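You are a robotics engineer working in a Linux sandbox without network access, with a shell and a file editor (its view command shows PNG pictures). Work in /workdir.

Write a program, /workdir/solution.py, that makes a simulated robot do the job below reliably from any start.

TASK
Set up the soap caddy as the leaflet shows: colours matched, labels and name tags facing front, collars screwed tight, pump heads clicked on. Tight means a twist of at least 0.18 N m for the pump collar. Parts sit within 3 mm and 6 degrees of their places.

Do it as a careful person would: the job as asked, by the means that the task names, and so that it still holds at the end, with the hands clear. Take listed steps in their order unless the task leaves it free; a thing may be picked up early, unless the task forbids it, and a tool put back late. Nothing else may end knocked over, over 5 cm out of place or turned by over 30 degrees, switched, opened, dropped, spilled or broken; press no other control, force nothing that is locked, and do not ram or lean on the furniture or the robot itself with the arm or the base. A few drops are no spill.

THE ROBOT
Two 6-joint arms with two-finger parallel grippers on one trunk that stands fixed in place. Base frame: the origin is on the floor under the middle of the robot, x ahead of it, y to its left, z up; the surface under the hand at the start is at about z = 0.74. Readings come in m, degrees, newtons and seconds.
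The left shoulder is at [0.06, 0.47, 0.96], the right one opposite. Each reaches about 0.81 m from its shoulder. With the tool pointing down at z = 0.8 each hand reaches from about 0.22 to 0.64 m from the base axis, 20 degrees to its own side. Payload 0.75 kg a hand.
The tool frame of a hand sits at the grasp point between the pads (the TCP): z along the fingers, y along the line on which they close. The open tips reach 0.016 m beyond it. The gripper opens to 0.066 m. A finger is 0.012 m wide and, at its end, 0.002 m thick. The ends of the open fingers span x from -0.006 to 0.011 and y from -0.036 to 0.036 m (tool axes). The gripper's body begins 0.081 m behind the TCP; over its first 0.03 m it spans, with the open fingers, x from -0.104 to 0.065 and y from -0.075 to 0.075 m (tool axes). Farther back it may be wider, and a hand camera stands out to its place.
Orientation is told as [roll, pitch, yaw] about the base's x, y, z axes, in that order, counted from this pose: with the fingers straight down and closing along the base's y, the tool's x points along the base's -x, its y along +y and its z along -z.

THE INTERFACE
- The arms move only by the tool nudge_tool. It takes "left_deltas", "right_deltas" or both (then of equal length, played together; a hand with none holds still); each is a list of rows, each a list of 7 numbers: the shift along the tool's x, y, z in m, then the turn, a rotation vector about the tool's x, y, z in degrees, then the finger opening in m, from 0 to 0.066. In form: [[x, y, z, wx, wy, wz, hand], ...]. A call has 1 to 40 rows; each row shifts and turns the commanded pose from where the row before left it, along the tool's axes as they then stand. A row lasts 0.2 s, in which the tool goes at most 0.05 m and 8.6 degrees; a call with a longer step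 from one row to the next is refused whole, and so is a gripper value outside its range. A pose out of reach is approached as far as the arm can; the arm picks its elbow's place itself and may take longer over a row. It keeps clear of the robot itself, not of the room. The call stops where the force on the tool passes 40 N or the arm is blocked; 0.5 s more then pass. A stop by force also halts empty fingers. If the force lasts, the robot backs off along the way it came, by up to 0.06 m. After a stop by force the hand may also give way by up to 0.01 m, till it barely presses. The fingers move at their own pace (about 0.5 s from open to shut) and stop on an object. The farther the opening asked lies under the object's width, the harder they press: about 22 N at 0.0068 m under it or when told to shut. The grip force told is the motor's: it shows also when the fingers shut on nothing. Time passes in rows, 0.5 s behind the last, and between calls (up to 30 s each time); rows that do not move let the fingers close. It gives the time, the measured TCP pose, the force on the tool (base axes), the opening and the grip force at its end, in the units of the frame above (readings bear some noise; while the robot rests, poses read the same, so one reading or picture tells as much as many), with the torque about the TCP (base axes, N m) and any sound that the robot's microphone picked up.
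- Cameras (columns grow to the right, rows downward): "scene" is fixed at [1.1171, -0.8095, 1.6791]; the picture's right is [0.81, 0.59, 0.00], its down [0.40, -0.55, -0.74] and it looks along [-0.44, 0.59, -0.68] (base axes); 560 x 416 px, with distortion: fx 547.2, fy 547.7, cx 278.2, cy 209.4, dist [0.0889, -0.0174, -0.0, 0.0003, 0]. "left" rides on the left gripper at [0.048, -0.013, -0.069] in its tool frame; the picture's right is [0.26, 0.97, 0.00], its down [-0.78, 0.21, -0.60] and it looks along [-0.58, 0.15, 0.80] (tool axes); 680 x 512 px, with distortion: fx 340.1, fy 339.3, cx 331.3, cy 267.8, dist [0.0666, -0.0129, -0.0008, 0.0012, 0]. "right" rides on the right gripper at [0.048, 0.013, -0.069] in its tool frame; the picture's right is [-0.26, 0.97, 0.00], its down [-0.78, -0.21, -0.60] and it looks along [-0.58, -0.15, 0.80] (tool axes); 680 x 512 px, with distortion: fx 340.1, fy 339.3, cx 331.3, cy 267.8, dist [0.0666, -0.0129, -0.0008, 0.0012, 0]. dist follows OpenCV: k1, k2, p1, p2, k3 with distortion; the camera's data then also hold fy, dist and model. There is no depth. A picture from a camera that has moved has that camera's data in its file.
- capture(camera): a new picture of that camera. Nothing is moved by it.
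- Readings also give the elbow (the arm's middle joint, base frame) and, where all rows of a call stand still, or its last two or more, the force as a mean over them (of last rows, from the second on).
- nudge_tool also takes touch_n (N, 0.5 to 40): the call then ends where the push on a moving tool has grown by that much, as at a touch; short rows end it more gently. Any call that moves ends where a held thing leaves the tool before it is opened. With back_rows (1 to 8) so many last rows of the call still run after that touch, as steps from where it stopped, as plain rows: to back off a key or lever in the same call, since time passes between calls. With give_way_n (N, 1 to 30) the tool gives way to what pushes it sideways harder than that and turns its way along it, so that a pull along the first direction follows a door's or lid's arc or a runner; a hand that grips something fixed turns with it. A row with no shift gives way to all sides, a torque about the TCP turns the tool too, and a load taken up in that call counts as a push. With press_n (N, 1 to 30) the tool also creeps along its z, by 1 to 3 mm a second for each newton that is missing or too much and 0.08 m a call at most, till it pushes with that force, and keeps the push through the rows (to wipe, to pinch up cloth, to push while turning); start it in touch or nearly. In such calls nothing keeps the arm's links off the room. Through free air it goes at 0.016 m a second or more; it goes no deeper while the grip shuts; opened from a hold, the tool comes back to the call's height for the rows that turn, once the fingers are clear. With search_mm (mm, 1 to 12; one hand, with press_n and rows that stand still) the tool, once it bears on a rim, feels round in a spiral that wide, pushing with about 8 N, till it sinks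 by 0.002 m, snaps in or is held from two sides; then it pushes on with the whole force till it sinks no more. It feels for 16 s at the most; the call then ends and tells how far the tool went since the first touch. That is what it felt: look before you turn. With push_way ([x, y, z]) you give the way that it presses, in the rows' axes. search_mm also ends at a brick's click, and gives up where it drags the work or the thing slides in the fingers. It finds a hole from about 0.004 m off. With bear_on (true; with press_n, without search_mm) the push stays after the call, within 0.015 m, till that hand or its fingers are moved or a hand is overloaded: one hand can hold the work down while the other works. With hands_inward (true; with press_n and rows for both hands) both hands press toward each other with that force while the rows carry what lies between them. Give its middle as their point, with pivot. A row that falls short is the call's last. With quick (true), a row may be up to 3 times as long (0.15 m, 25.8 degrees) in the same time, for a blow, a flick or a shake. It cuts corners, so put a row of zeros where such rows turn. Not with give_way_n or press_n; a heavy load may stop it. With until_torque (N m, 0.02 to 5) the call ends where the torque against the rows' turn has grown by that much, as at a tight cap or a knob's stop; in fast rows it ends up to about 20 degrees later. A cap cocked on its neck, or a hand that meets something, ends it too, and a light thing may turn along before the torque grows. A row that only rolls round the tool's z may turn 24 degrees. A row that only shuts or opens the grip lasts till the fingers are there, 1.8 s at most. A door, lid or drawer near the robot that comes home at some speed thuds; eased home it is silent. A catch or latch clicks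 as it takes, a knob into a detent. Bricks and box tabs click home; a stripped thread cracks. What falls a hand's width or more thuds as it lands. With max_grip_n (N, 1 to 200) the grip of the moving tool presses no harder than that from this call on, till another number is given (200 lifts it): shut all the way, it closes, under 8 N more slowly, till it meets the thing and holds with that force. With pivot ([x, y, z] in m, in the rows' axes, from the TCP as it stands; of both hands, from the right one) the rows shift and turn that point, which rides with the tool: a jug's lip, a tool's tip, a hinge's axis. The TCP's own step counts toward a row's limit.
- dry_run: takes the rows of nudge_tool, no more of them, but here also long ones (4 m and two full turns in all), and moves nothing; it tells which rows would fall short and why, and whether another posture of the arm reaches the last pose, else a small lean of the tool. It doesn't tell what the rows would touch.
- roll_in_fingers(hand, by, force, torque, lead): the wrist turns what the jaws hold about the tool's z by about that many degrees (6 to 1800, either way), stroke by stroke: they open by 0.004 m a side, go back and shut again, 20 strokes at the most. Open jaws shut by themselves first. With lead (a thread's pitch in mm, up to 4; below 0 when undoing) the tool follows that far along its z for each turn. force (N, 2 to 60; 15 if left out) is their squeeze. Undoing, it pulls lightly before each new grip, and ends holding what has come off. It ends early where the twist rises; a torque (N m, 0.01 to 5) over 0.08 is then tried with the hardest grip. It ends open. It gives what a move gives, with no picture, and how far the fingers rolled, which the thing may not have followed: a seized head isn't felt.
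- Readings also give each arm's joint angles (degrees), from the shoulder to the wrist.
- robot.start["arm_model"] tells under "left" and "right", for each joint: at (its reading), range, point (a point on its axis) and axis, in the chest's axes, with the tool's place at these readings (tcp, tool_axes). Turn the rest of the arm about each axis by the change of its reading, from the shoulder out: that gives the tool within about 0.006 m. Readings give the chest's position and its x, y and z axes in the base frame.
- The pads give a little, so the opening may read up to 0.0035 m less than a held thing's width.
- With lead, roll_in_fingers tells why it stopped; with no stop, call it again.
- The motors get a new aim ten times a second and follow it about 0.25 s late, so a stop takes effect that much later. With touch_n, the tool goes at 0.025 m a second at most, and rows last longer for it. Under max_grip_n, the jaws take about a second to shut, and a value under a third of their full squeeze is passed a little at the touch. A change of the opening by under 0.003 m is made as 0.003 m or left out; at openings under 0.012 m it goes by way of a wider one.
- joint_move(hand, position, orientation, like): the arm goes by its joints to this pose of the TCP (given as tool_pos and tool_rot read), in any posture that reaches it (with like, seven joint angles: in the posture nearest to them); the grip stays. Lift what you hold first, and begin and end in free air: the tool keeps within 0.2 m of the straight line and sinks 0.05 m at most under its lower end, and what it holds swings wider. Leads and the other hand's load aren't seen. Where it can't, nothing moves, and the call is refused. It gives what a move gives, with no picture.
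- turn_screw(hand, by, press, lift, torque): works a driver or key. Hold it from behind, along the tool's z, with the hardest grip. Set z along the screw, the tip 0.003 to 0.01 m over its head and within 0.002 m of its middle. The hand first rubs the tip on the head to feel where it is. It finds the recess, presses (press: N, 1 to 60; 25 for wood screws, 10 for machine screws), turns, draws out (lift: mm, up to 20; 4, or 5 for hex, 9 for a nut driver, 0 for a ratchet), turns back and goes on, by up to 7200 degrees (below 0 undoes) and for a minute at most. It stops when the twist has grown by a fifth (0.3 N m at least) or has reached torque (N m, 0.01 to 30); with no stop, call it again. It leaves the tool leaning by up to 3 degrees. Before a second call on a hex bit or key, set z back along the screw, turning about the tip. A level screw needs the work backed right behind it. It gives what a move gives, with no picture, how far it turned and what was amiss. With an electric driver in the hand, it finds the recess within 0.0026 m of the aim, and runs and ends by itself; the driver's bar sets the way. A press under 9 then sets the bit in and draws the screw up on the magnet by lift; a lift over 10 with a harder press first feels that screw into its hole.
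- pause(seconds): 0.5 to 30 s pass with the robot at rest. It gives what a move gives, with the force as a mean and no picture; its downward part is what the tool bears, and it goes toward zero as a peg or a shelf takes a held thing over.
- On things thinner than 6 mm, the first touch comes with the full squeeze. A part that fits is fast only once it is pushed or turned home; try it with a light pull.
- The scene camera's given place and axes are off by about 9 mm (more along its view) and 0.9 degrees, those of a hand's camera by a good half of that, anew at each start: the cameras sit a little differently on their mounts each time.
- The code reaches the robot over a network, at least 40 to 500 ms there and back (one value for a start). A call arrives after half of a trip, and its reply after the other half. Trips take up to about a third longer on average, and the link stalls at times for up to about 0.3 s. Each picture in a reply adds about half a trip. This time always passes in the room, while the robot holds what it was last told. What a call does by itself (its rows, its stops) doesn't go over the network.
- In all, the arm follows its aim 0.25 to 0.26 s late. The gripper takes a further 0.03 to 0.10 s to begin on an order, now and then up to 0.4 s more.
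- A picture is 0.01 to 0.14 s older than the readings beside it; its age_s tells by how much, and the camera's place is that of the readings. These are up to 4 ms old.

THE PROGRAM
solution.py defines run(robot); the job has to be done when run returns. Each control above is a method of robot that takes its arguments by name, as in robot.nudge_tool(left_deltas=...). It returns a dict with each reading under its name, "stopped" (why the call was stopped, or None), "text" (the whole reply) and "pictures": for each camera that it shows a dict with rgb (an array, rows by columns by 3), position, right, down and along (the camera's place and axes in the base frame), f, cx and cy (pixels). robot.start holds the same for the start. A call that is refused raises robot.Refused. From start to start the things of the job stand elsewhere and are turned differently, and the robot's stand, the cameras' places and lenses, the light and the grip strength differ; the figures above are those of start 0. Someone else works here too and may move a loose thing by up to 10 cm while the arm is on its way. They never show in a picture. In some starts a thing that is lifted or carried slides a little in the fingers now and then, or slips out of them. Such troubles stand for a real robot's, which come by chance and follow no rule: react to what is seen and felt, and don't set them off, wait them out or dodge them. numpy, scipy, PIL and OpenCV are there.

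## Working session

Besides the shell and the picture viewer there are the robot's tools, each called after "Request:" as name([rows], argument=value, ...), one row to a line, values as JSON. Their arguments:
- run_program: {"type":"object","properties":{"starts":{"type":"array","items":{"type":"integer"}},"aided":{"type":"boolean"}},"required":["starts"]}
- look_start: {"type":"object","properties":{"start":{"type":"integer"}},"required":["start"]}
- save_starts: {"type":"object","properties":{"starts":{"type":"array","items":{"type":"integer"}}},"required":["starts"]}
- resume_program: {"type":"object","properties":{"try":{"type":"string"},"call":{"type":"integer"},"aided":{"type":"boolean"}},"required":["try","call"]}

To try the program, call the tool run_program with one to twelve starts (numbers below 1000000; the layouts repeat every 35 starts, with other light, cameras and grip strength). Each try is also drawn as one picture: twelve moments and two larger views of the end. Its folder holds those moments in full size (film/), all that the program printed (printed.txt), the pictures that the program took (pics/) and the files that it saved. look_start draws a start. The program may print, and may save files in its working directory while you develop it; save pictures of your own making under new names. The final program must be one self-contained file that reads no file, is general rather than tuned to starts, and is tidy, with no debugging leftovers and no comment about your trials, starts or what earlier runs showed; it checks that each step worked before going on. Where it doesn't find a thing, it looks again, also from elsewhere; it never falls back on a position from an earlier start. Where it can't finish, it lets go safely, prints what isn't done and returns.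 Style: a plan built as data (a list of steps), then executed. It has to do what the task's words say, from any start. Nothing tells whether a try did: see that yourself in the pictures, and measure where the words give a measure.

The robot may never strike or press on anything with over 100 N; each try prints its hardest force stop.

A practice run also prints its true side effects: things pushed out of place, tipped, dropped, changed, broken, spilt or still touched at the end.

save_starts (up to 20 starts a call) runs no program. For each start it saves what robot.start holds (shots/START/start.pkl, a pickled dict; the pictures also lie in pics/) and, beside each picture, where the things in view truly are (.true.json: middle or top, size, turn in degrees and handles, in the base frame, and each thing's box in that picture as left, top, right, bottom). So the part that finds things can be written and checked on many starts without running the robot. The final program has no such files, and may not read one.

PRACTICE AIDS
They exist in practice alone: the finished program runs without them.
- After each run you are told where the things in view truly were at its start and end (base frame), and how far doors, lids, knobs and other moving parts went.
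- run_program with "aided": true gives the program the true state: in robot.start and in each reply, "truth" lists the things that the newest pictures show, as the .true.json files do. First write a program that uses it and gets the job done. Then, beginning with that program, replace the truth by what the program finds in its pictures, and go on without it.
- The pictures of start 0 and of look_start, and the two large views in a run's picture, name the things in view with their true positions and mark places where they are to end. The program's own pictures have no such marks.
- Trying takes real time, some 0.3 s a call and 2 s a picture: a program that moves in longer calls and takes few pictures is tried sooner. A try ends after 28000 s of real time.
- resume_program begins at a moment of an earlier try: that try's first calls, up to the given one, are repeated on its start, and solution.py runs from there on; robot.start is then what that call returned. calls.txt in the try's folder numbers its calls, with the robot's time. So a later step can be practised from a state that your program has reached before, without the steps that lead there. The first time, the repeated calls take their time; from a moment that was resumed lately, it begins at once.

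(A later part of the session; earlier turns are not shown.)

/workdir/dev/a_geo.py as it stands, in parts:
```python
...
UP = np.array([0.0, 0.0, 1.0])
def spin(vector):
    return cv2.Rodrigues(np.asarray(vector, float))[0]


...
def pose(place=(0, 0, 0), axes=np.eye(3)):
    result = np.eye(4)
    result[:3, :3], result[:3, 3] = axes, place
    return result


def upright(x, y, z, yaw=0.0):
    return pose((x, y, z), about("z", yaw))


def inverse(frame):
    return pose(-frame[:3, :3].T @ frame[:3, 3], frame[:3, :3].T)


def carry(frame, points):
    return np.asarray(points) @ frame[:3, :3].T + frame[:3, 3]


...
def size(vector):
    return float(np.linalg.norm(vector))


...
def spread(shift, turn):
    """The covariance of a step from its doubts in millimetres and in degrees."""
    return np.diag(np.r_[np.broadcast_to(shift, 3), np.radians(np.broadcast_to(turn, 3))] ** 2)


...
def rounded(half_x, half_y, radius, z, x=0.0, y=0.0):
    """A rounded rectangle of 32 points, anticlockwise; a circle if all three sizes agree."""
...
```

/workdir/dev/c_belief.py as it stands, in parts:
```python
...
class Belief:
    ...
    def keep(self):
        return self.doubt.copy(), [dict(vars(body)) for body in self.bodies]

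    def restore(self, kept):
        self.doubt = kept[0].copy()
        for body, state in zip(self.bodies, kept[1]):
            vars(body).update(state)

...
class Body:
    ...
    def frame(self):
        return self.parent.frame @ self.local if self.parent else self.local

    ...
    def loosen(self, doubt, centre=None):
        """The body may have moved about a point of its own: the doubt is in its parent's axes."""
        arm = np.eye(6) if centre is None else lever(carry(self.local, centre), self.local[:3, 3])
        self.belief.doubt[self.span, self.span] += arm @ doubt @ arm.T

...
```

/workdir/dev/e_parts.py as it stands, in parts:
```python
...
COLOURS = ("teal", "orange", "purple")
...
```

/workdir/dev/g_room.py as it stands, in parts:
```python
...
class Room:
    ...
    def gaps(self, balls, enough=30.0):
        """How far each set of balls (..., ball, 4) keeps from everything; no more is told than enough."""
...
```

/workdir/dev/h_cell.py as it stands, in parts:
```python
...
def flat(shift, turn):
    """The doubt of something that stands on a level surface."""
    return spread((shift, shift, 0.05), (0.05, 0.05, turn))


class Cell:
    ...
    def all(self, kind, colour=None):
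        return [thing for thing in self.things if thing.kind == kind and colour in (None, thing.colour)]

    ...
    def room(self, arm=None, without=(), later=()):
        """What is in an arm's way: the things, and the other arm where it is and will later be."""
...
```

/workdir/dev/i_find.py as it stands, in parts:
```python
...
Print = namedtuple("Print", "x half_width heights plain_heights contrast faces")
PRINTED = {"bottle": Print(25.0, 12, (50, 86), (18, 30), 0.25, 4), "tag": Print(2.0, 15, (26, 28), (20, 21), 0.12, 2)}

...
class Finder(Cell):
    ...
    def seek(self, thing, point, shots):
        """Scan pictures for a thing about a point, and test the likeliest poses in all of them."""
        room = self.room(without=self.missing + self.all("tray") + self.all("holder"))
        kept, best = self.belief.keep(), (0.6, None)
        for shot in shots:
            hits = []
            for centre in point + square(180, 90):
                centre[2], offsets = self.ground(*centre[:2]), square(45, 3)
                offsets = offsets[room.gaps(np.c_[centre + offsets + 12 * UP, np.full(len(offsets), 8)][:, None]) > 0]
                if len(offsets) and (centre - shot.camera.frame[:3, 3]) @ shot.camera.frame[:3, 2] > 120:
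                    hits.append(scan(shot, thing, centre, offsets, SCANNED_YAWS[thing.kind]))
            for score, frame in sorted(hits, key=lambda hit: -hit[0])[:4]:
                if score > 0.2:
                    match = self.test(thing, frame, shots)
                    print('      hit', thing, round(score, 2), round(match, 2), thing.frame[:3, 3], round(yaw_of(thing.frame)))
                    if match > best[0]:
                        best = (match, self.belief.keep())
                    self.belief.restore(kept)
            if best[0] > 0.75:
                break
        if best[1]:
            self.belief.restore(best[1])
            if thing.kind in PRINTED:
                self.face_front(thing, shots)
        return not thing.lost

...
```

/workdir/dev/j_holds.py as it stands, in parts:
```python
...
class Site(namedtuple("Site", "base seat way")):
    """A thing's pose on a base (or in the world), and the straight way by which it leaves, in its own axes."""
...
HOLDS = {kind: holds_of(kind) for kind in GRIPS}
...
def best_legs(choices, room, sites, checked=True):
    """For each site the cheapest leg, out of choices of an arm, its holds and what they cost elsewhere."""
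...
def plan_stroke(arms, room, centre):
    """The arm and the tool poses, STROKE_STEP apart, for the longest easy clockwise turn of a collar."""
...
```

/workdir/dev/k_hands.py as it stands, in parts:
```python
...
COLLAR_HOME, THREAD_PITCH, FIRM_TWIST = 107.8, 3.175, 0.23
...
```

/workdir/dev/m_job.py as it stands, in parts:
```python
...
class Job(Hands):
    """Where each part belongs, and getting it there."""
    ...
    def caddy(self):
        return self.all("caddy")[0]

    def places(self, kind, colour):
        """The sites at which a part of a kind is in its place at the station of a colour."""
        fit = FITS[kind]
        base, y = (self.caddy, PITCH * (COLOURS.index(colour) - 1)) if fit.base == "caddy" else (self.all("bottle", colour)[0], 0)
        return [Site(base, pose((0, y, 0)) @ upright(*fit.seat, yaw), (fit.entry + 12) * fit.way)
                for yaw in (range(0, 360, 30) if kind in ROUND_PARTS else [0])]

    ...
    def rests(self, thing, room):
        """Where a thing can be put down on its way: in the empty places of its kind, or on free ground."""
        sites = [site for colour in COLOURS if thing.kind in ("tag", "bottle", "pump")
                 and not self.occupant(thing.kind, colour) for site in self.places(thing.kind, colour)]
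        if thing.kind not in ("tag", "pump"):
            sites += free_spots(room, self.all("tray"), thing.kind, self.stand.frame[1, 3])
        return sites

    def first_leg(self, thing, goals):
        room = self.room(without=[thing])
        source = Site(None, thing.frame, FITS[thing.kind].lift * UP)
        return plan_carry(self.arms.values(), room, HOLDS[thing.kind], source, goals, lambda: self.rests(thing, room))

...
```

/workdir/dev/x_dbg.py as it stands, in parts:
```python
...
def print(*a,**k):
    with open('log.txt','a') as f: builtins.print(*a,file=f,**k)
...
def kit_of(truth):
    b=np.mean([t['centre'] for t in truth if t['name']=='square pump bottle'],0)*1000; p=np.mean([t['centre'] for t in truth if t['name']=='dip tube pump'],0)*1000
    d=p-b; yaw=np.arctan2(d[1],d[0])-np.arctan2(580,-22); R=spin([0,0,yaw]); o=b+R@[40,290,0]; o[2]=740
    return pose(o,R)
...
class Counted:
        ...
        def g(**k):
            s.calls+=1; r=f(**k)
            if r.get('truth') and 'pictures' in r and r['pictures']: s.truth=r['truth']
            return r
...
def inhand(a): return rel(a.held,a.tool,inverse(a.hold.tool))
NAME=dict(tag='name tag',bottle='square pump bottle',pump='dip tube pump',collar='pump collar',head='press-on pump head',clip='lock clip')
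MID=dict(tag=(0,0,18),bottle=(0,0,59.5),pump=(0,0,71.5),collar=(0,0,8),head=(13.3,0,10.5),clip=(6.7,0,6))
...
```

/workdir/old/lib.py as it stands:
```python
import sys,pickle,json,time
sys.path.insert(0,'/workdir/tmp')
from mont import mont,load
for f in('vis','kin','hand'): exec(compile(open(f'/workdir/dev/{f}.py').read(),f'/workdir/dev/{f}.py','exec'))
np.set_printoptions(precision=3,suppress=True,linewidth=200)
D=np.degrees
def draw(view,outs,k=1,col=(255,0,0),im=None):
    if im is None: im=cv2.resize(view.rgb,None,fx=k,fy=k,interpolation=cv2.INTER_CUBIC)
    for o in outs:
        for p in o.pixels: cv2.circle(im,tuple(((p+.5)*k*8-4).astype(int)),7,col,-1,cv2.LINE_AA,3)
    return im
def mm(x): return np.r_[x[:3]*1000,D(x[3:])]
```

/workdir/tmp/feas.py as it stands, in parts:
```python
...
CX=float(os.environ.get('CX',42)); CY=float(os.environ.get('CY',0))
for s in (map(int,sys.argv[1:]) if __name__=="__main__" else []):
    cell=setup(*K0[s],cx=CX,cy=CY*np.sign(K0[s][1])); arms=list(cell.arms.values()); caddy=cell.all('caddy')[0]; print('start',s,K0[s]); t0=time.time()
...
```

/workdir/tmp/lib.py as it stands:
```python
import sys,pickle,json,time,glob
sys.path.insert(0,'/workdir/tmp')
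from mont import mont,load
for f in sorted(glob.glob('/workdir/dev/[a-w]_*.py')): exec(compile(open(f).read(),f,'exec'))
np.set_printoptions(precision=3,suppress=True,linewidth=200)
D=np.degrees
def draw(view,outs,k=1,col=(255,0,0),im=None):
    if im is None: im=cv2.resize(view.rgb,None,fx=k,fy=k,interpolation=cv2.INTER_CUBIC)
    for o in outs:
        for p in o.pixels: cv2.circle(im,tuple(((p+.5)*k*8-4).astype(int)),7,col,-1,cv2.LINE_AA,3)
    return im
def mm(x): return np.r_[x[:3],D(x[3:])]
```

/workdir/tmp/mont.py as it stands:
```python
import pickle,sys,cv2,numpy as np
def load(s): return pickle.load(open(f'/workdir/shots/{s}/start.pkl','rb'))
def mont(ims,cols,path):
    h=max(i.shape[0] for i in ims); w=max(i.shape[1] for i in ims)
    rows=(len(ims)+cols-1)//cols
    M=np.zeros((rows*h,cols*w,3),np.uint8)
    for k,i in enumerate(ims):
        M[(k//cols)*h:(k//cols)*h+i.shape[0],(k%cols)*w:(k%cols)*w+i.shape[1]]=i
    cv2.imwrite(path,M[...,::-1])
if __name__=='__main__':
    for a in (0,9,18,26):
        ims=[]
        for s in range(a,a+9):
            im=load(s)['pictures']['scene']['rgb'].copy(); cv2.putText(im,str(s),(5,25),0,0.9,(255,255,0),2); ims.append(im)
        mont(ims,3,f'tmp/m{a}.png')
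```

```bash
cd /workdir && python3 - <<'E'
p='dev/i_find.py'; s=open(p).read()
s=s.replace('Print(25.0, 12, (50, 86), (18, 30), 0.25, 4)','Print(25.0, 12, (49, 88), (40, 96), 0.22, 4)').replace('(26, 28), (20, 21), 0.12','(26, 28), (21, 33), 0.12')
s=s.replace('''            self.belief.restore(best[1])
''','''            self.belief.restore(best[1])
            thing.loosen(flat(1.5, 2))
''')
open(p,'w').write(s)
E
cat > tmp/stub.py <<'E'
from lib import *
def desc(leg,t):
    if leg.arm is None: return 'NONE'
    z=-(t.frame@leg.hold.tool)[:3,2]; return f"{leg.arm.side[0]}{D(np.arccos(min(z[2],1))):.0f}{'u' if leg.hold.tool[2,0]>0 else 'd'}:{leg.cost:.1f}"
class Stub:
    def __init__(s,n): s.start=pickle.load(open(f'/workdir/shots/{n}/start.pkl','rb'))
def stub(n):
    tr=json.load(open(f'/workdir/shots/{n}/pics/000_scene.true.json'))['things']
    b=np.mean([t['centre'] for t in tr if t['name']=='square pump bottle'],0)*1000; p=np.mean([t['centre'] for t in tr if t['name']=='dip tube pump'],0)*1000
    d=p-b; yaw=np.arctan2(d[1],d[0])-np.arctan2(580,-22); o=b+spin([0,0,yaw])@[40,290,0]; o[2]=740; K=pose(o,spin([0,0,yaw]))
    cell=Job(Stub(n),K); cell.K=K
    def put(t,T): t.put(None,T,spread(0,0)); t.lost=False
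    put(cell.all('caddy')[0],upright(30,0,0))
    for i,(k,yw,hy) in enumerate(zip((-1,0,1),(4,8,-6),(15,-10,0))):
        for kind,x,cols,a in(('bottle',-40,('purple','teal','orange'),yw),('tag',55,('orange','purple','teal'),0),('clip',130.3,('teal','orange','purple'),0)):
            put(cell.all(kind,cols[i])[0],upright(x,-290+k*85,4,a))
        put(cell.all('holder')[i],upright(55,-290+k*85,4)); put(cell.all('collar')[i],upright(35,290+k*85,4)); put(cell.all('head')[i],upright(115,290+k*85,4,hy))
    for kind,name,mid in(('collar','pump collar',0),('head','press-on pump head',13.3)):
        for t,u in zip(cell.all(kind),[u for u in tr if u['name']==name]):
            c=carry(inverse(K),1000*np.array(u['centre'])); a=u['yaw']-90-D(yaw); near=min(cell.all(kind),key=lambda t:size(t.frame[:2,3]-c[:2])); put(near,upright(c[0],c[1],4,a)@pose((-mid,0,0)))
    cell.belief.doubt*=1e-4
    return cell
E
cat > tmp/dry.py <<'E'
from stub import *
OPS=[(k,c) for k in('tag','bottle') for c in COLOURS[::-1]]+[(k,c) for k in('pump','collar','clip','head') for c in COLOURS]
for n in map(int,sys.argv[1].split(',')):
  cell=stub(n); print('layout',n,cell.K[:2,3].round())
  for xy in sys.argv[2:]:
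    x,y=map(float,xy.split(',')); kept=cell.belief.keep(); cell.caddy.local=upright(x,y,0); out=[]; ts=Counter()
    for kind,c in OPS:
        t0=time.time(); goals=cell.places(kind,c); th=cell.all(kind,c)[0] if kind in('tag','bottle','clip') else cell.all(kind)[COLOURS.index(c)]
        leg=cell.first_leg(th,goals); out.append(('| '+kind[:2]+' ' if len(ts)<=OPS.index((kind,c))//3 else '')+desc(leg,th)+('*' if leg.arm and not any(leg.site is g for g in goals) else ''))
        th.put(goals[0].base,goals[0].seat.copy(),spread(0,0)); ts[kind]+=time.time()-t0
        if kind=='collar':
            t0=time.time(); a,st=plan_stroke(cell.arms.values(),cell.room(without=[th]),carry(th.parent.frame,COLLAR_HOME*UP)); out[-1]+=f'({len(st) if a else 0})'; ts['collar']+=time.time()-t0
    print(xy,' '.join(out),'T',[round(v,1) for v in ts.values()]); cell.belief.restore(kept)
E
cd tmp && python3 dry.py 7,0,8,30 30,0 -15,0 -40,0
```

```text
layout 7 [470. -27.]
30,0 | ta r30d:5.3* r12u:3.0* r18u:0.2 | bo r36d:0.7 r18d:0.2 r6u:0.0 | pu l48d:1.9 l36d:1.0 l24d:0.5 | co l42d:1.4(37) l30u:0.6(27) l18d:0.2(29) | cl r6d:0.6 r24u:0.8 r6u:9.1* | he l12d:3.4* l30d:0.6 l30d:0.8 T [0.0, 0.1, 0.1, 0.6, 0.7, 0.3]
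-15,0 | ta r30d:2.1 r12u:0.5 r6u:0.0 | bo r24u:0.4 r12u:0.1 r0d:0.0 | pu l42d:1.4 l30d:0.7 l18d:0.3 | co l36d:1.0(37) l24u:0.3(33) l12u:0.1(37) | cl r6d:0.0 r18u:0.3 r48d:1.6 | he l36d:1.9 l24u:0.4 l18d:0.3 T [0.0, 0.1, 0.1, 0.6, 0.0, 0.0]
-40,0 | ta r30d:0.7 r12u:0.1 r0d:0.0 | bo r24u:0.3 r6u:0.0 r0d:0.0 | pu l42d:1.1 l30u:0.6 l12u:0.3 | co l36d:0.7(37) l18u:0.2(37) l6u:0.0(37) | cl r0d:0.0 r18d:0.2 r36d:1.3 | he l30d:1.3 l18u:0.3 l6d:0.0 T [0.0, 0.1, 0.1, 0.6, 0.0, 0.0]
layout 0 [520. -15.]
30,0 | ta NONE NONE r30d:2.0 | bo r42u:1.2 r30u:0.6 r18u:0.2 | pu l54d:2.3 l42u:1.2 l30u:0.7 | co NONE(28) l36d:0.8(16) l24d:0.4(25) | cl r36u:7.1 r54d:1.9 NONE | he l24d:4.1* l36d:0.9 l42d:1.3 T [0.0, 0.1, 0.1, 1.3, 0.7, 0.2]
-15,0 | ta r30d:5.9* r12u:3.6* r18u:0.3 | bo r36d:0.8 r24d:0.3 r12u:0.1 | pu l48d:1.7 l36d:0.9 l24d:0.5 | co l42d:1.7(36) l30d:0.5(25) l18u:0.2(30) | cl r24u:6.4 r30d:1.1 r30d:10.1* | he l42d:2.4 l30d:0.5 l30d:0.6 T [0.0, 0.1, 0.1, 0.6, 0.7, 0.0]
-40,0 | ta r30d:3.5* r12u:2.7* r12u:0.1 | bo r30d:0.7 r18d:0.2 r6u:0.0 | pu l48d:1.5 l30d:0.8 l18d:0.4 | co l42d:1.1(37) l24d:0.4(28) l12u:0.1(35) | cl r6d:0.5 r30d:0.6 r30d:7.4 | he l36d:1.5 l24d:0.4 l24d:0.3 T [0.1, 0.1, 0.1, 0.6, 0.4, 0.0]
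layout 8 [569.  39.]
30,0 | ta NONE NONE NONE | bo r60d:6.9* r54d:1.9 r36d:0.8 | pu l54d:2.1 l42d:1.3 l36u:0.8 | co NONE(16) l36d:0.8(9) l24d:0.7(25) | cl r30u:15.7* NONE NONE | he l48d:2.7 l36d:0.9 l36d:1.1 T [0.0, 0.3, 0.1, 0.9, 0.6, 0.0]
-15,0 | ta NONE NONE NONE | bo r36u:4.1* r42u:1.2 r30u:0.5 | pu l48d:1.5 l36u:0.8 l24u:0.5 | co l36d:2.6(22) l30d:0.5(20) l18d:0.2(30) | cl r30u:9.7* NONE NONE | he l36d:1.5 l30d:0.5 l24d:0.5 T [0.0, 0.4, 0.1, 0.5, 0.6, 0.0]
-40,0 | ta NONE NONE NONE | bo r30u:3.5* r36d:0.9 r24d:0.3 | pu l42d:1.2 l30d:0.7 l18u:0.4 | co l30d:2.0(24) l24d:0.3(24) l12u:0.1(35) | cl r30u:9.4* r42d:8.0 NONE | he l36d:0.9 l24d:0.4 l18d:0.3 T [0.0, 0.5, 0.1, 0.6, 0.8, 0.0]
layout 30 [517. 146.]
30,0 | ta NONE NONE NONE | bo r66d:7.2* l30d:0.7 r48u:1.4 | pu l30u:0.6 l18d:0.3 l12u:0.2 | co l24u:0.3(25) l12u:0.1(36) l0d:0.0(37) | cl NONE NONE NONE | he l24d:0.3 l12d:0.1 l6d:0.0 T [0.0, 0.3, 0.1, 0.6, 1.5, 0.0]
-15,0 | ta NONE NONE NONE | bo r54d:4.7* l30d:0.7 r42d:1.0 | pu l18d:0.4 l12u:0.2 l0d:0.1 | co l12u:0.1(33) l0d:0.0(37) l0d:0.0(37) | cl r24u:16.1* NONE NONE | he l12d:0.1 l6d:0.0 l6u:0.0 T [0.0, 0.3, 0.2, 0.6, 1.3, 0.0]
-40,0 | ta NONE NONE NONE | bo r48d:4.3* l30d:0.7 r36d:0.7 | pu l18u:0.3 l6u:0.2 l0d:0.1 | co l6u:0.1(37) l0d:0.0(37) l0d:0.0(37) | cl r24u:15.8* NONE NONE | he l12u:0.1 l6d:0.0 l6u:0.0 T [0.0, 0.4, 0.2, 0.6, 1.5, 0.0]
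```

```bash
cd /workdir/tmp && cat > dry2.py <<'E'
from stub import *
def side(cell,th,sites,without=()):
    room=cell.room(without=[th,*without]); return '/'.join(desc(min(best_legs([(a,HOLDS[th.kind],0)],room,sites),key=lambda l:l.cost),th).replace('NONE','-') for a in cell.arms.values())
for n in map(int,sys.argv[1].split(',')):
    cell=stub(n); print('layout',n,cell.K[:2,3].round())
    print(' tag src',[ (c,side(cell,t,[Site(None,t.frame,28*UP)]),side(cell,t,[Site(None,t.frame,28*UP)],cell.all('bottle'))) for c in COLOURS for t in cell.all('tag',c)])
    for xy in((0,0),(-42,0),(-42,-36),(-42,36)):
        cell.caddy.local=upright(*xy,0); print('  tag goal',xy,[side(cell,cell.all('tag',c)[0],cell.places('tag',c)) for c in COLOURS])
    for kind in('tag','bottle','pump','collar'):
        for i,c in enumerate(COLOURS):
            th=cell.all(kind,c)[0] if kind in('tag','bottle') else cell.all(kind)[i]; g=cell.places(kind,c)[0]; th.put(g.base,g.seat.copy(),spread(0,0))
            if kind=='collar': th.local[2,3]=COLLAR_HOME
    print(' clip src',[ (c,side(cell,t,[Site(None,t.frame,28*UP)])) for c in COLOURS for t in cell.all('clip',c)])
    for xy in((0,0),(-42,0),(-42,-36),(-42,36)):
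        cell.caddy.local=upright(*xy,0); print('  clip goal',xy,[side(cell,cell.all('clip',c)[0],cell.places('clip',c)) for c in COLOURS])
E
python3 dry2.py 0,8,30,1,23
```

```text
layout 0 [520. -15.]
 tag src [('teal', 'r6u:0.0/-', 'r6u:0.0/-'), ('orange', 'r0d:0.0/-', 'r0d:0.0/-'), ('purple', 'r0d:0.0/-', 'r0d:0.0/-')]
  tag goal (0, 0) ['r24u:0.2/-', 'r48d:1.0/-', '-/l30d:0.3']
  tag goal (-42, 0) ['r12u:0.0/-', 'r30d:0.4/l42u:0.5', 'r54d:1.5/l18d:0.1']
  tag goal (-42, -36) ['r6u:0.0/-', 'r24d:0.2/l54u:1.1', 'r42u:0.5/l30u:0.3']
  tag goal (-42, 36) ['r24d:0.2/l54d:1.1', 'r42u:0.5/l30u:0.3', '-/l12u:0.0']
 clip src [('teal', 'r6d:0.2/-'), ('orange', 'r18d:0.1/-'), ('purple', 'r24u:0.2/-')]
  clip goal (0, 0) ['r24u:0.2/-', 'r42d:0.6/l48d:1.1', 'r48d:3.7/l30u:0.3']
  clip goal (-42, 0) ['r12u:0.1/l48d:3.7', 'r30d:0.3/l42d:0.6', 'r42d:3.5/l18d:0.1']
  clip goal (-42, -36) ['r6u:0.0/-', 'r24d:0.2/l36d:3.4', 'r42d:0.7/l30d:0.3']
  clip goal (-42, 36) ['r24d:0.2/l36d:3.4', 'r42d:0.7/l30d:0.3', 'r48d:3.7/l12u:0.1']
layout 8 [569.  39.]
 tag src [('teal', '-/-', 'r24u:0.2/-'), ('orange', 'r12u:0.2/-', 'r6d:0.0/-'), ('purple', 'r30d:0.4/-', 'r12u:0.1/-')]
  tag goal (0, 0) ['-/-', '-/-', '-/l30d:0.3']
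  tag goal (-42, 0) ['-/-', '-/l42u:0.6', '-/l18d:0.1']
  tag goal (-42, -36) ['r18d:1.3/-', '-/-', '-/l36u:0.4']
  tag goal (-42, 36) ['-/-', '-/l36u:0.4', '-/l12u:0.0']
 clip src [('teal', 'r30u:3.3/-'), ('orange', 'r36d:0.4/-'), ('purple', 'r54d:1.4/-')]
  clip goal (0, 0) ['r48d:0.8/l48d:3.9', 'r48d:4.0/l48d:0.7', '-/l30u:0.3']
  clip goal (-42, 0) ['r36d:0.5/l42d:3.5', 'r42d:3.6/l36d:0.4', '-/l18d:0.1']
  clip goal (-42, -36) ['r30d:0.3/-', 'r42d:1.1/l42d:1.0', '-/l30d:0.3']
  clip goal (-42, 36) ['r42d:1.1/l42d:1.0', '-/l30d:0.3', '-/l12u:0.1']
layout 30 [517. 146.]
 tag src [('teal', 'r30d:1.5/-', 'r30u:0.3/-'), ('orange', 'r0d:0.0/-', 'r0d:0.0/-'), ('purple', 'r18u:0.1/-', 'r12u:0.0/-')]
  tag goal (0, 0) ['-/l24u:0.2', '-/l12u:0.0', '-/l0d:0.0']
  tag goal (-42, 0) ['-/l12u:0.0', '-/l0d:0.0', '-/l0d:0.0']
  tag goal (-42, -36) ['-/l24d:0.2', '-/l6u:0.0', '-/l0d:0.0']
  tag goal (-42, 36) ['-/l6u:0.0', '-/l0d:0.0', '-/l0d:0.0']
 clip src [('teal', 'r24u:3.2/-'), ('orange', 'r30u:0.3/-'), ('purple', 'r42u:3.8/-')]
  clip goal (0, 0) ['r48d:3.8/l24u:0.2', '-/l12u:0.1', '-/l0d:0.0']
  clip goal (-42, 0) ['r42d:3.5/l12u:0.1', '-/l0d:0.0', '-/l0d:0.0']
  clip goal (-42, -36) ['r42d:1.2/l24d:0.2', '-/l6u:0.0', '-/l0d:0.0']
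  clip goal (-42, 36) ['-/l6u:0.0', '-/l0d:0.0', '-/l0d:0.0']
layout 1 [466. 129.]
 tag src [('teal', 'r18u:0.1/-', 'r18u:0.1/-'), ('orange', 'r0d:0.0/-', 'r0d:0.0/-'), ('purple', 'r0d:0.0/-', 'r0d:0.0/-')]
  tag goal (0, 0) ['r48u:0.9/l24u:0.2', '-/l6u:0.0', '-/l0d:0.0']
  tag goal (-42, 0) ['r30d:0.6/l12u:0.0', '-/l0d:0.0', '-/l0d:0.0']
  tag goal (-42, -36) ['r30d:0.3/l24d:0.2', 'r48d:0.7/l0d:0.0', '-/l0d:0.0']
  tag goal (-42, 36) ['r48d:0.7/l0d:0.0', '-/l0d:0.0', '-/l0d:0.0']
 clip src [('teal', 'r6d:0.0/-'), ('orange', 'r18u:0.1/-'), ('purple', 'r36u:0.4/-')]
  clip goal (0, 0) ['r48d:1.4/l18u:0.1', 'r48d:4.6/l0d:0.0', '-/l0d:0.0']
  clip goal (-42, 0) ['r42d:0.9/l6u:0.0', 'r48d:3.8/l0d:0.0', '-/l0d:0.0']
  clip goal (-42, -36) ['r30d:0.3/l18d:0.1', 'r42d:3.5/l0d:0.0', '-/l0d:0.0']
  clip goal (-42, 36) ['r42d:3.5/l0d:0.0', '-/l0d:0.0', '-/l0d:0.0']
layout 23 [520. -72.]
 tag src [('teal', 'r0d:0.0/-', 'r0d:0.0/-'), ('orange', 'r0d:0.0/-', 'r0d:0.0/-'), ('purple', 'r0d:0.0/-', 'r0d:0.0/-')]
  tag goal (0, 0) ['r12u:0.0/-', 'r24u:0.2/-', '-/l54d:1.8']
  tag goal (-42, 0) ['r0d:0.0/-', 'r18u:0.1/-', 'r42d:0.5/l36u:0.4']
  tag goal (-42, -36) ['r0d:0.0/-', 'r6u:0.0/-', 'r24u:0.2/l48u:0.7']
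  tag goal (-42, 36) ['r6u:0.0/-', 'r24u:0.2/l48u:0.7', '-/l24u:0.2']
 clip src [('teal', 'r6d:0.1/-'), ('orange', 'r12d:0.0/-'), ('purple', 'r18d:0.1/-')]
  clip goal (0, 0) ['r12u:0.1/-', 'r24u:0.2/l48d:3.8', 'r48d:0.7/l48d:0.7']
  clip goal (-42, 0) ['r0d:0.0/-', 'r12u:0.1/l42d:3.5', 'r36d:0.4/l36d:0.4']
  clip goal (-42, -36) ['r0d:0.0/-', 'r6u:0.0/-', 'r24d:0.2/l42d:1.2']
  clip goal (-42, 36) ['r6u:0.0/-', 'r24d:0.2/l42d:1.2', 'r42d:1.2/l24d:0.2']
```

```bash
cd /workdir && sed -i 's/if thing.kind in ("tag", "bottle", "pump")$/if thing.kind in ("tag", "bottle", "pump", "clip")/' dev/m_job.py && cd tmp && cat > dry3.py <<'E'
from stub import *
def poses(cell,yaws):
    room=cell.room(without=[cell.caddy]); rim=np.c_[rounded(45.2,112.2,1,8)[::8],np.zeros(4)]; rim=np.vstack([np.linspace(a,b,12) for a,b in zip(rim,np.roll(rim,1,0))])[:,:3]
    out=[]
    for yaw in yaws:
        for y in range(-36,37,18):
            ok=[x for x in range(-48,49,3) if room.gaps(np.c_[carry(upright(x,y,0,yaw),rim),np.zeros(len(rim))][None])[0]>3.9]
            if ok: out+=[(x,y,yaw) for x in (ok[0],ok[0]+24,ok[0]+48)]
    return out
def dry(cell,ops):
    kept=cell.belief.keep(); out=[]; tot=0
    for kind,c in ops:
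        goals=cell.places(kind,c); th=cell.all(kind,c)[0] if kind in('tag','bottle','clip') else cell.all(kind)[COLOURS.index(c)]
        leg=cell.first_leg(th,goals); out.append(desc(leg,th)+('*' if leg.arm and not any(leg.site is g for g in goals) else '')); tot+=min(leg.cost,100)
        th.put(goals[0].base,goals[0].seat.copy(),spread(0,0))
    cell.belief.restore(kept); return tot,' '.join(out)
if __name__=='__main__':
  for n in map(int,sys.argv[1].split(',')):
    cell=stub(n); print('layout',n,cell.K[:2,3].round())
    for gone in((),('orange',)):
        for c in gone: cell.all('bottle',c)[0].local=upright(-130,-330,0)
        for yaw in(0,-15,-30,-45,15,30):
            R=[]
            for p in poses(cell,[yaw]):
                cell.caddy.local=upright(p[0],p[1],0,p[2]); R.append((*dry(cell,[('tag',c) for c in COLOURS[::-1]]),p))
            R.sort()
            if R and (R[0][0]<100 or yaw==0): print('  ',gone,sum(r[0]<100 for r in R),'/',len(R),round(R[0][0],1),*R[0][1:])
E
python3 dry3.py 0,8,30,1,33,22
```

```text
layout 0 [520. -15.]
   () 7 / 15 3.8 r18u:3.3* r12u:0.5 r6u:0.0 (-45, -36, 0)
   () 1 / 9 7.2 r30d:4.4* r12d:2.8* r12d:0.1 (-18, 0, -15)
   () 3 / 9 6.5 r30d:3.7* r12d:2.7* r12d:0.1 (3, 18, -30)
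   () 6 / 15 6.5 r30d:3.7* r12d:2.7* r12d:0.1 (21, 18, -45)
   ('orange',) 7 / 15 3.6 r6u:3.0* r12u:0.5 r6u:0.0 (-45, -36, 0)
   ('orange',) 3 / 9 5.8 r6u:3.4* r6u:2.4* r6u:0.0 (-18, -18, -15)
   ('orange',) 5 / 9 5.9 r6d:3.5* r6d:2.4* r6d:0.0 (3, -18, -30)
   ('orange',) 9 / 15 6.4 r24d:4.0* r6d:2.4* r6d:0.0 (21, -36, -45)
layout 8 [569.  39.]
   () 0 / 15 300 NONE NONE NONE (-45, -36, 0)
   ('orange',) 0 / 15 201.6 NONE NONE r18d:1.6 (-45, -36, 0)
layout 30 [517. 146.]
   () 0 / 15 300 NONE NONE NONE (-45, -36, 0)
   ('orange',) 0 / 15 300 NONE NONE NONE (-45, -36, 0)
layout 1 [466. 129.]
   () 1 / 15 6.6 r18u:2.7* r12u:3.4* r18u:0.5 (-45, -36, 0)
   () 1 / 15 7.5 r12d:3.2* r12d:3.1* r12d:1.2 (21, -36, -45)
   ('orange',) 1 / 15 6.4 r24d:2.6* r12u:3.4* r24d:0.4 (-45, -36, 0)
   ('orange',) 1 / 15 5.9 r18d:2.6* r12d:3.1* r18d:0.3 (21, -36, -45)
layout 33 [570.  35.]
   () 0 / 15 300 NONE NONE NONE (-45, -36, 0)
   ('orange',) 0 / 15 201.3 NONE NONE r24d:1.3 (-21, -36, 0)
layout 22 [522. 140.]
   () 0 / 15 300 NONE NONE NONE (-45, -36, 0)
   ('orange',) 0 / 15 300 NONE NONE NONE (-45, -36, 0)
```

```bash
cd /workdir/tmp && cat > dry4.py <<'E'
from dry3 import *
def side(cell,th,sites,without=(),checked=True):
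    room=cell.room(without=[th,*without]); return '/'.join(desc(min(best_legs([(a,HOLDS[th.kind],0)],room,sites,checked),key=lambda l:l.cost),th).replace('NONE','-') for a in cell.arms.values())
for n in map(int,sys.argv[1].split(',')):
    cell=stub(n); print('layout',n,cell.K[:2,3].round())
    for p in poses(cell,[0,-20,-45,-70])[::3]:
        if p[1] in(-36,0,36):
            cell.caddy.local=upright(p[0],p[1],0,p[2]); t=cell.all('tag')[0]; s=cell.places('tag','teal')
            print(' ',p,s[0].frame[:2,3].round(),'teal slot',side(cell,t,s),'| no bottles',side(cell,t,s,cell.all('bottle')),'| no leaflet',side(cell,t,s,cell.all('leaflet')),'| free',side(cell,t,s,(),False))
E
python3 dry4.py 8,30
```

```text
layout 8 [569.  39.]
  (-45, -36, 0) [ -10. -108.] teal slot r18d:1.0/- | no bottles r36u:0.4/- | no leaflet r30d:0.3/- | free r30u:0.3/-
  (-45, 0, 0) [-10. -72.] teal slot -/- | no bottles r48u:0.7/- | no leaflet r42d:0.5/- | free r36u:0.4/-
  (-45, 36, 0) [-10. -36.] teal slot -/l54d:1.8 | no bottles -/l54d:1.8 | no leaflet r54d:1.3/l54d:1.1 | free r54u:1.3/l48u:1.0
  (-9, 0, -20) [ -1. -80.] teal slot r24d:1.6/- | no bottles r36u:0.4/- | no leaflet r24d:1.6/l54d:1.1 | free r36u:0.4/l54u:1.0
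  (21, -36, -45) [  -5. -112.] teal slot -/- | no bottles r24d:0.2/- | no leaflet -/l54d:1.7 | free r24d:0.2/l54d:1.7
  (21, 0, -45) [ -5. -76.] teal slot r30d:0.3/- | no bottles r30d:0.3/- | no leaflet r30d:0.3/l42d:0.6 | free r30d:0.3/l42d:0.6
  (21, 36, -45) [ -5. -40.] teal slot r36d:0.4/- | no bottles r36d:0.4/- | no leaflet r36d:0.4/l36d:0.4 | free r36d:0.4/l36d:0.4
  (30, -36, -70) [-26. -94.] teal slot r24d:0.2/- | no bottles r24d:0.2/- | no leaflet r24u:0.2/l48u:0.7 | free r24u:0.2/l48u:0.7
  (30, 0, -70) [-26. -58.] teal slot -/- | no bottles -/- | no leaflet r30d:0.3/l36u:0.4 | free r30u:0.3/l36u:0.4
  (30, 36, -70) [-26. -22.] teal slot -/l30u:0.3 | no bottles -/l30u:0.3 | no leaflet r42d:0.5/l30u:0.3 | free r36u:0.4/l30u:0.3
layout 30 [517. 146.]
  (-45, -36, 0) [ -10. -108.] teal slot -/l24d:0.2 | no bottles r42u:0.5/l24d:0.2 | no leaflet r54d:1.9/l24u:0.2 | free r42u:0.5/l24u:0.2
  (-45, 0, 0) [-10. -72.] teal slot -/l12u:0.0 | no bottles r54u:1.7/l12u:0.0 | no leaflet -/l12u:0.0 | free r54u:1.7/l12u:0.0
  (-45, 36, 0) [-10. -36.] teal slot -/l6u:0.0 | no bottles -/l6u:0.0 | no leaflet -/l6u:0.0 | free -/l6u:0.0
  (-9, 0, -20) [ -1. -80.] teal slot -/l12u:0.1 | no bottles r42u:0.5/l12u:0.1 | no leaflet -/l12u:0.1 | free r42u:0.5/l12u:0.1
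  (21, -36, -45) [  -5. -112.] teal slot -/l18d:0.1 | no bottles r30d:0.3/l18d:0.1 | no leaflet -/l18d:0.1 | free r30d:0.3/l18d:0.1
  (21, 0, -45) [ -5. -76.] teal slot r42d:0.5/l12d:0.0 | no bottles r42d:0.5/l12d:0.0 | no leaflet r42d:0.5/l12d:0.0 | free r42d:0.5/l12d:0.0
  (21, 36, -45) [ -5. -40.] teal slot r48d:1.1/l6d:0.0 | no bottles r48d:1.1/l6d:0.0 | no leaflet r48u:0.9/l6d:0.0 | free r48u:0.9/l6d:0.0
  (30, -36, -70) [-26. -94.] teal slot r30d:1.1/l12u:0.0 | no bottles r30d:1.1/l12u:0.0 | no leaflet r36d:0.5/l12u:0.0 | free r36u:0.4/l12u:0.0
  (30, 0, -70) [-26. -58.] teal slot -/l6u:0.0 | no bottles -/l6u:0.0 | no leaflet r54d:1.0/l6u:0.0 | free r54u:1.0/l6u:0.0
  (30, 36, -70) [-26. -22.] teal slot -/l0d:0.0 | no bottles -/l0d:0.0 | no leaflet -/l0d:0.0 | free -/l0d:0.0
```

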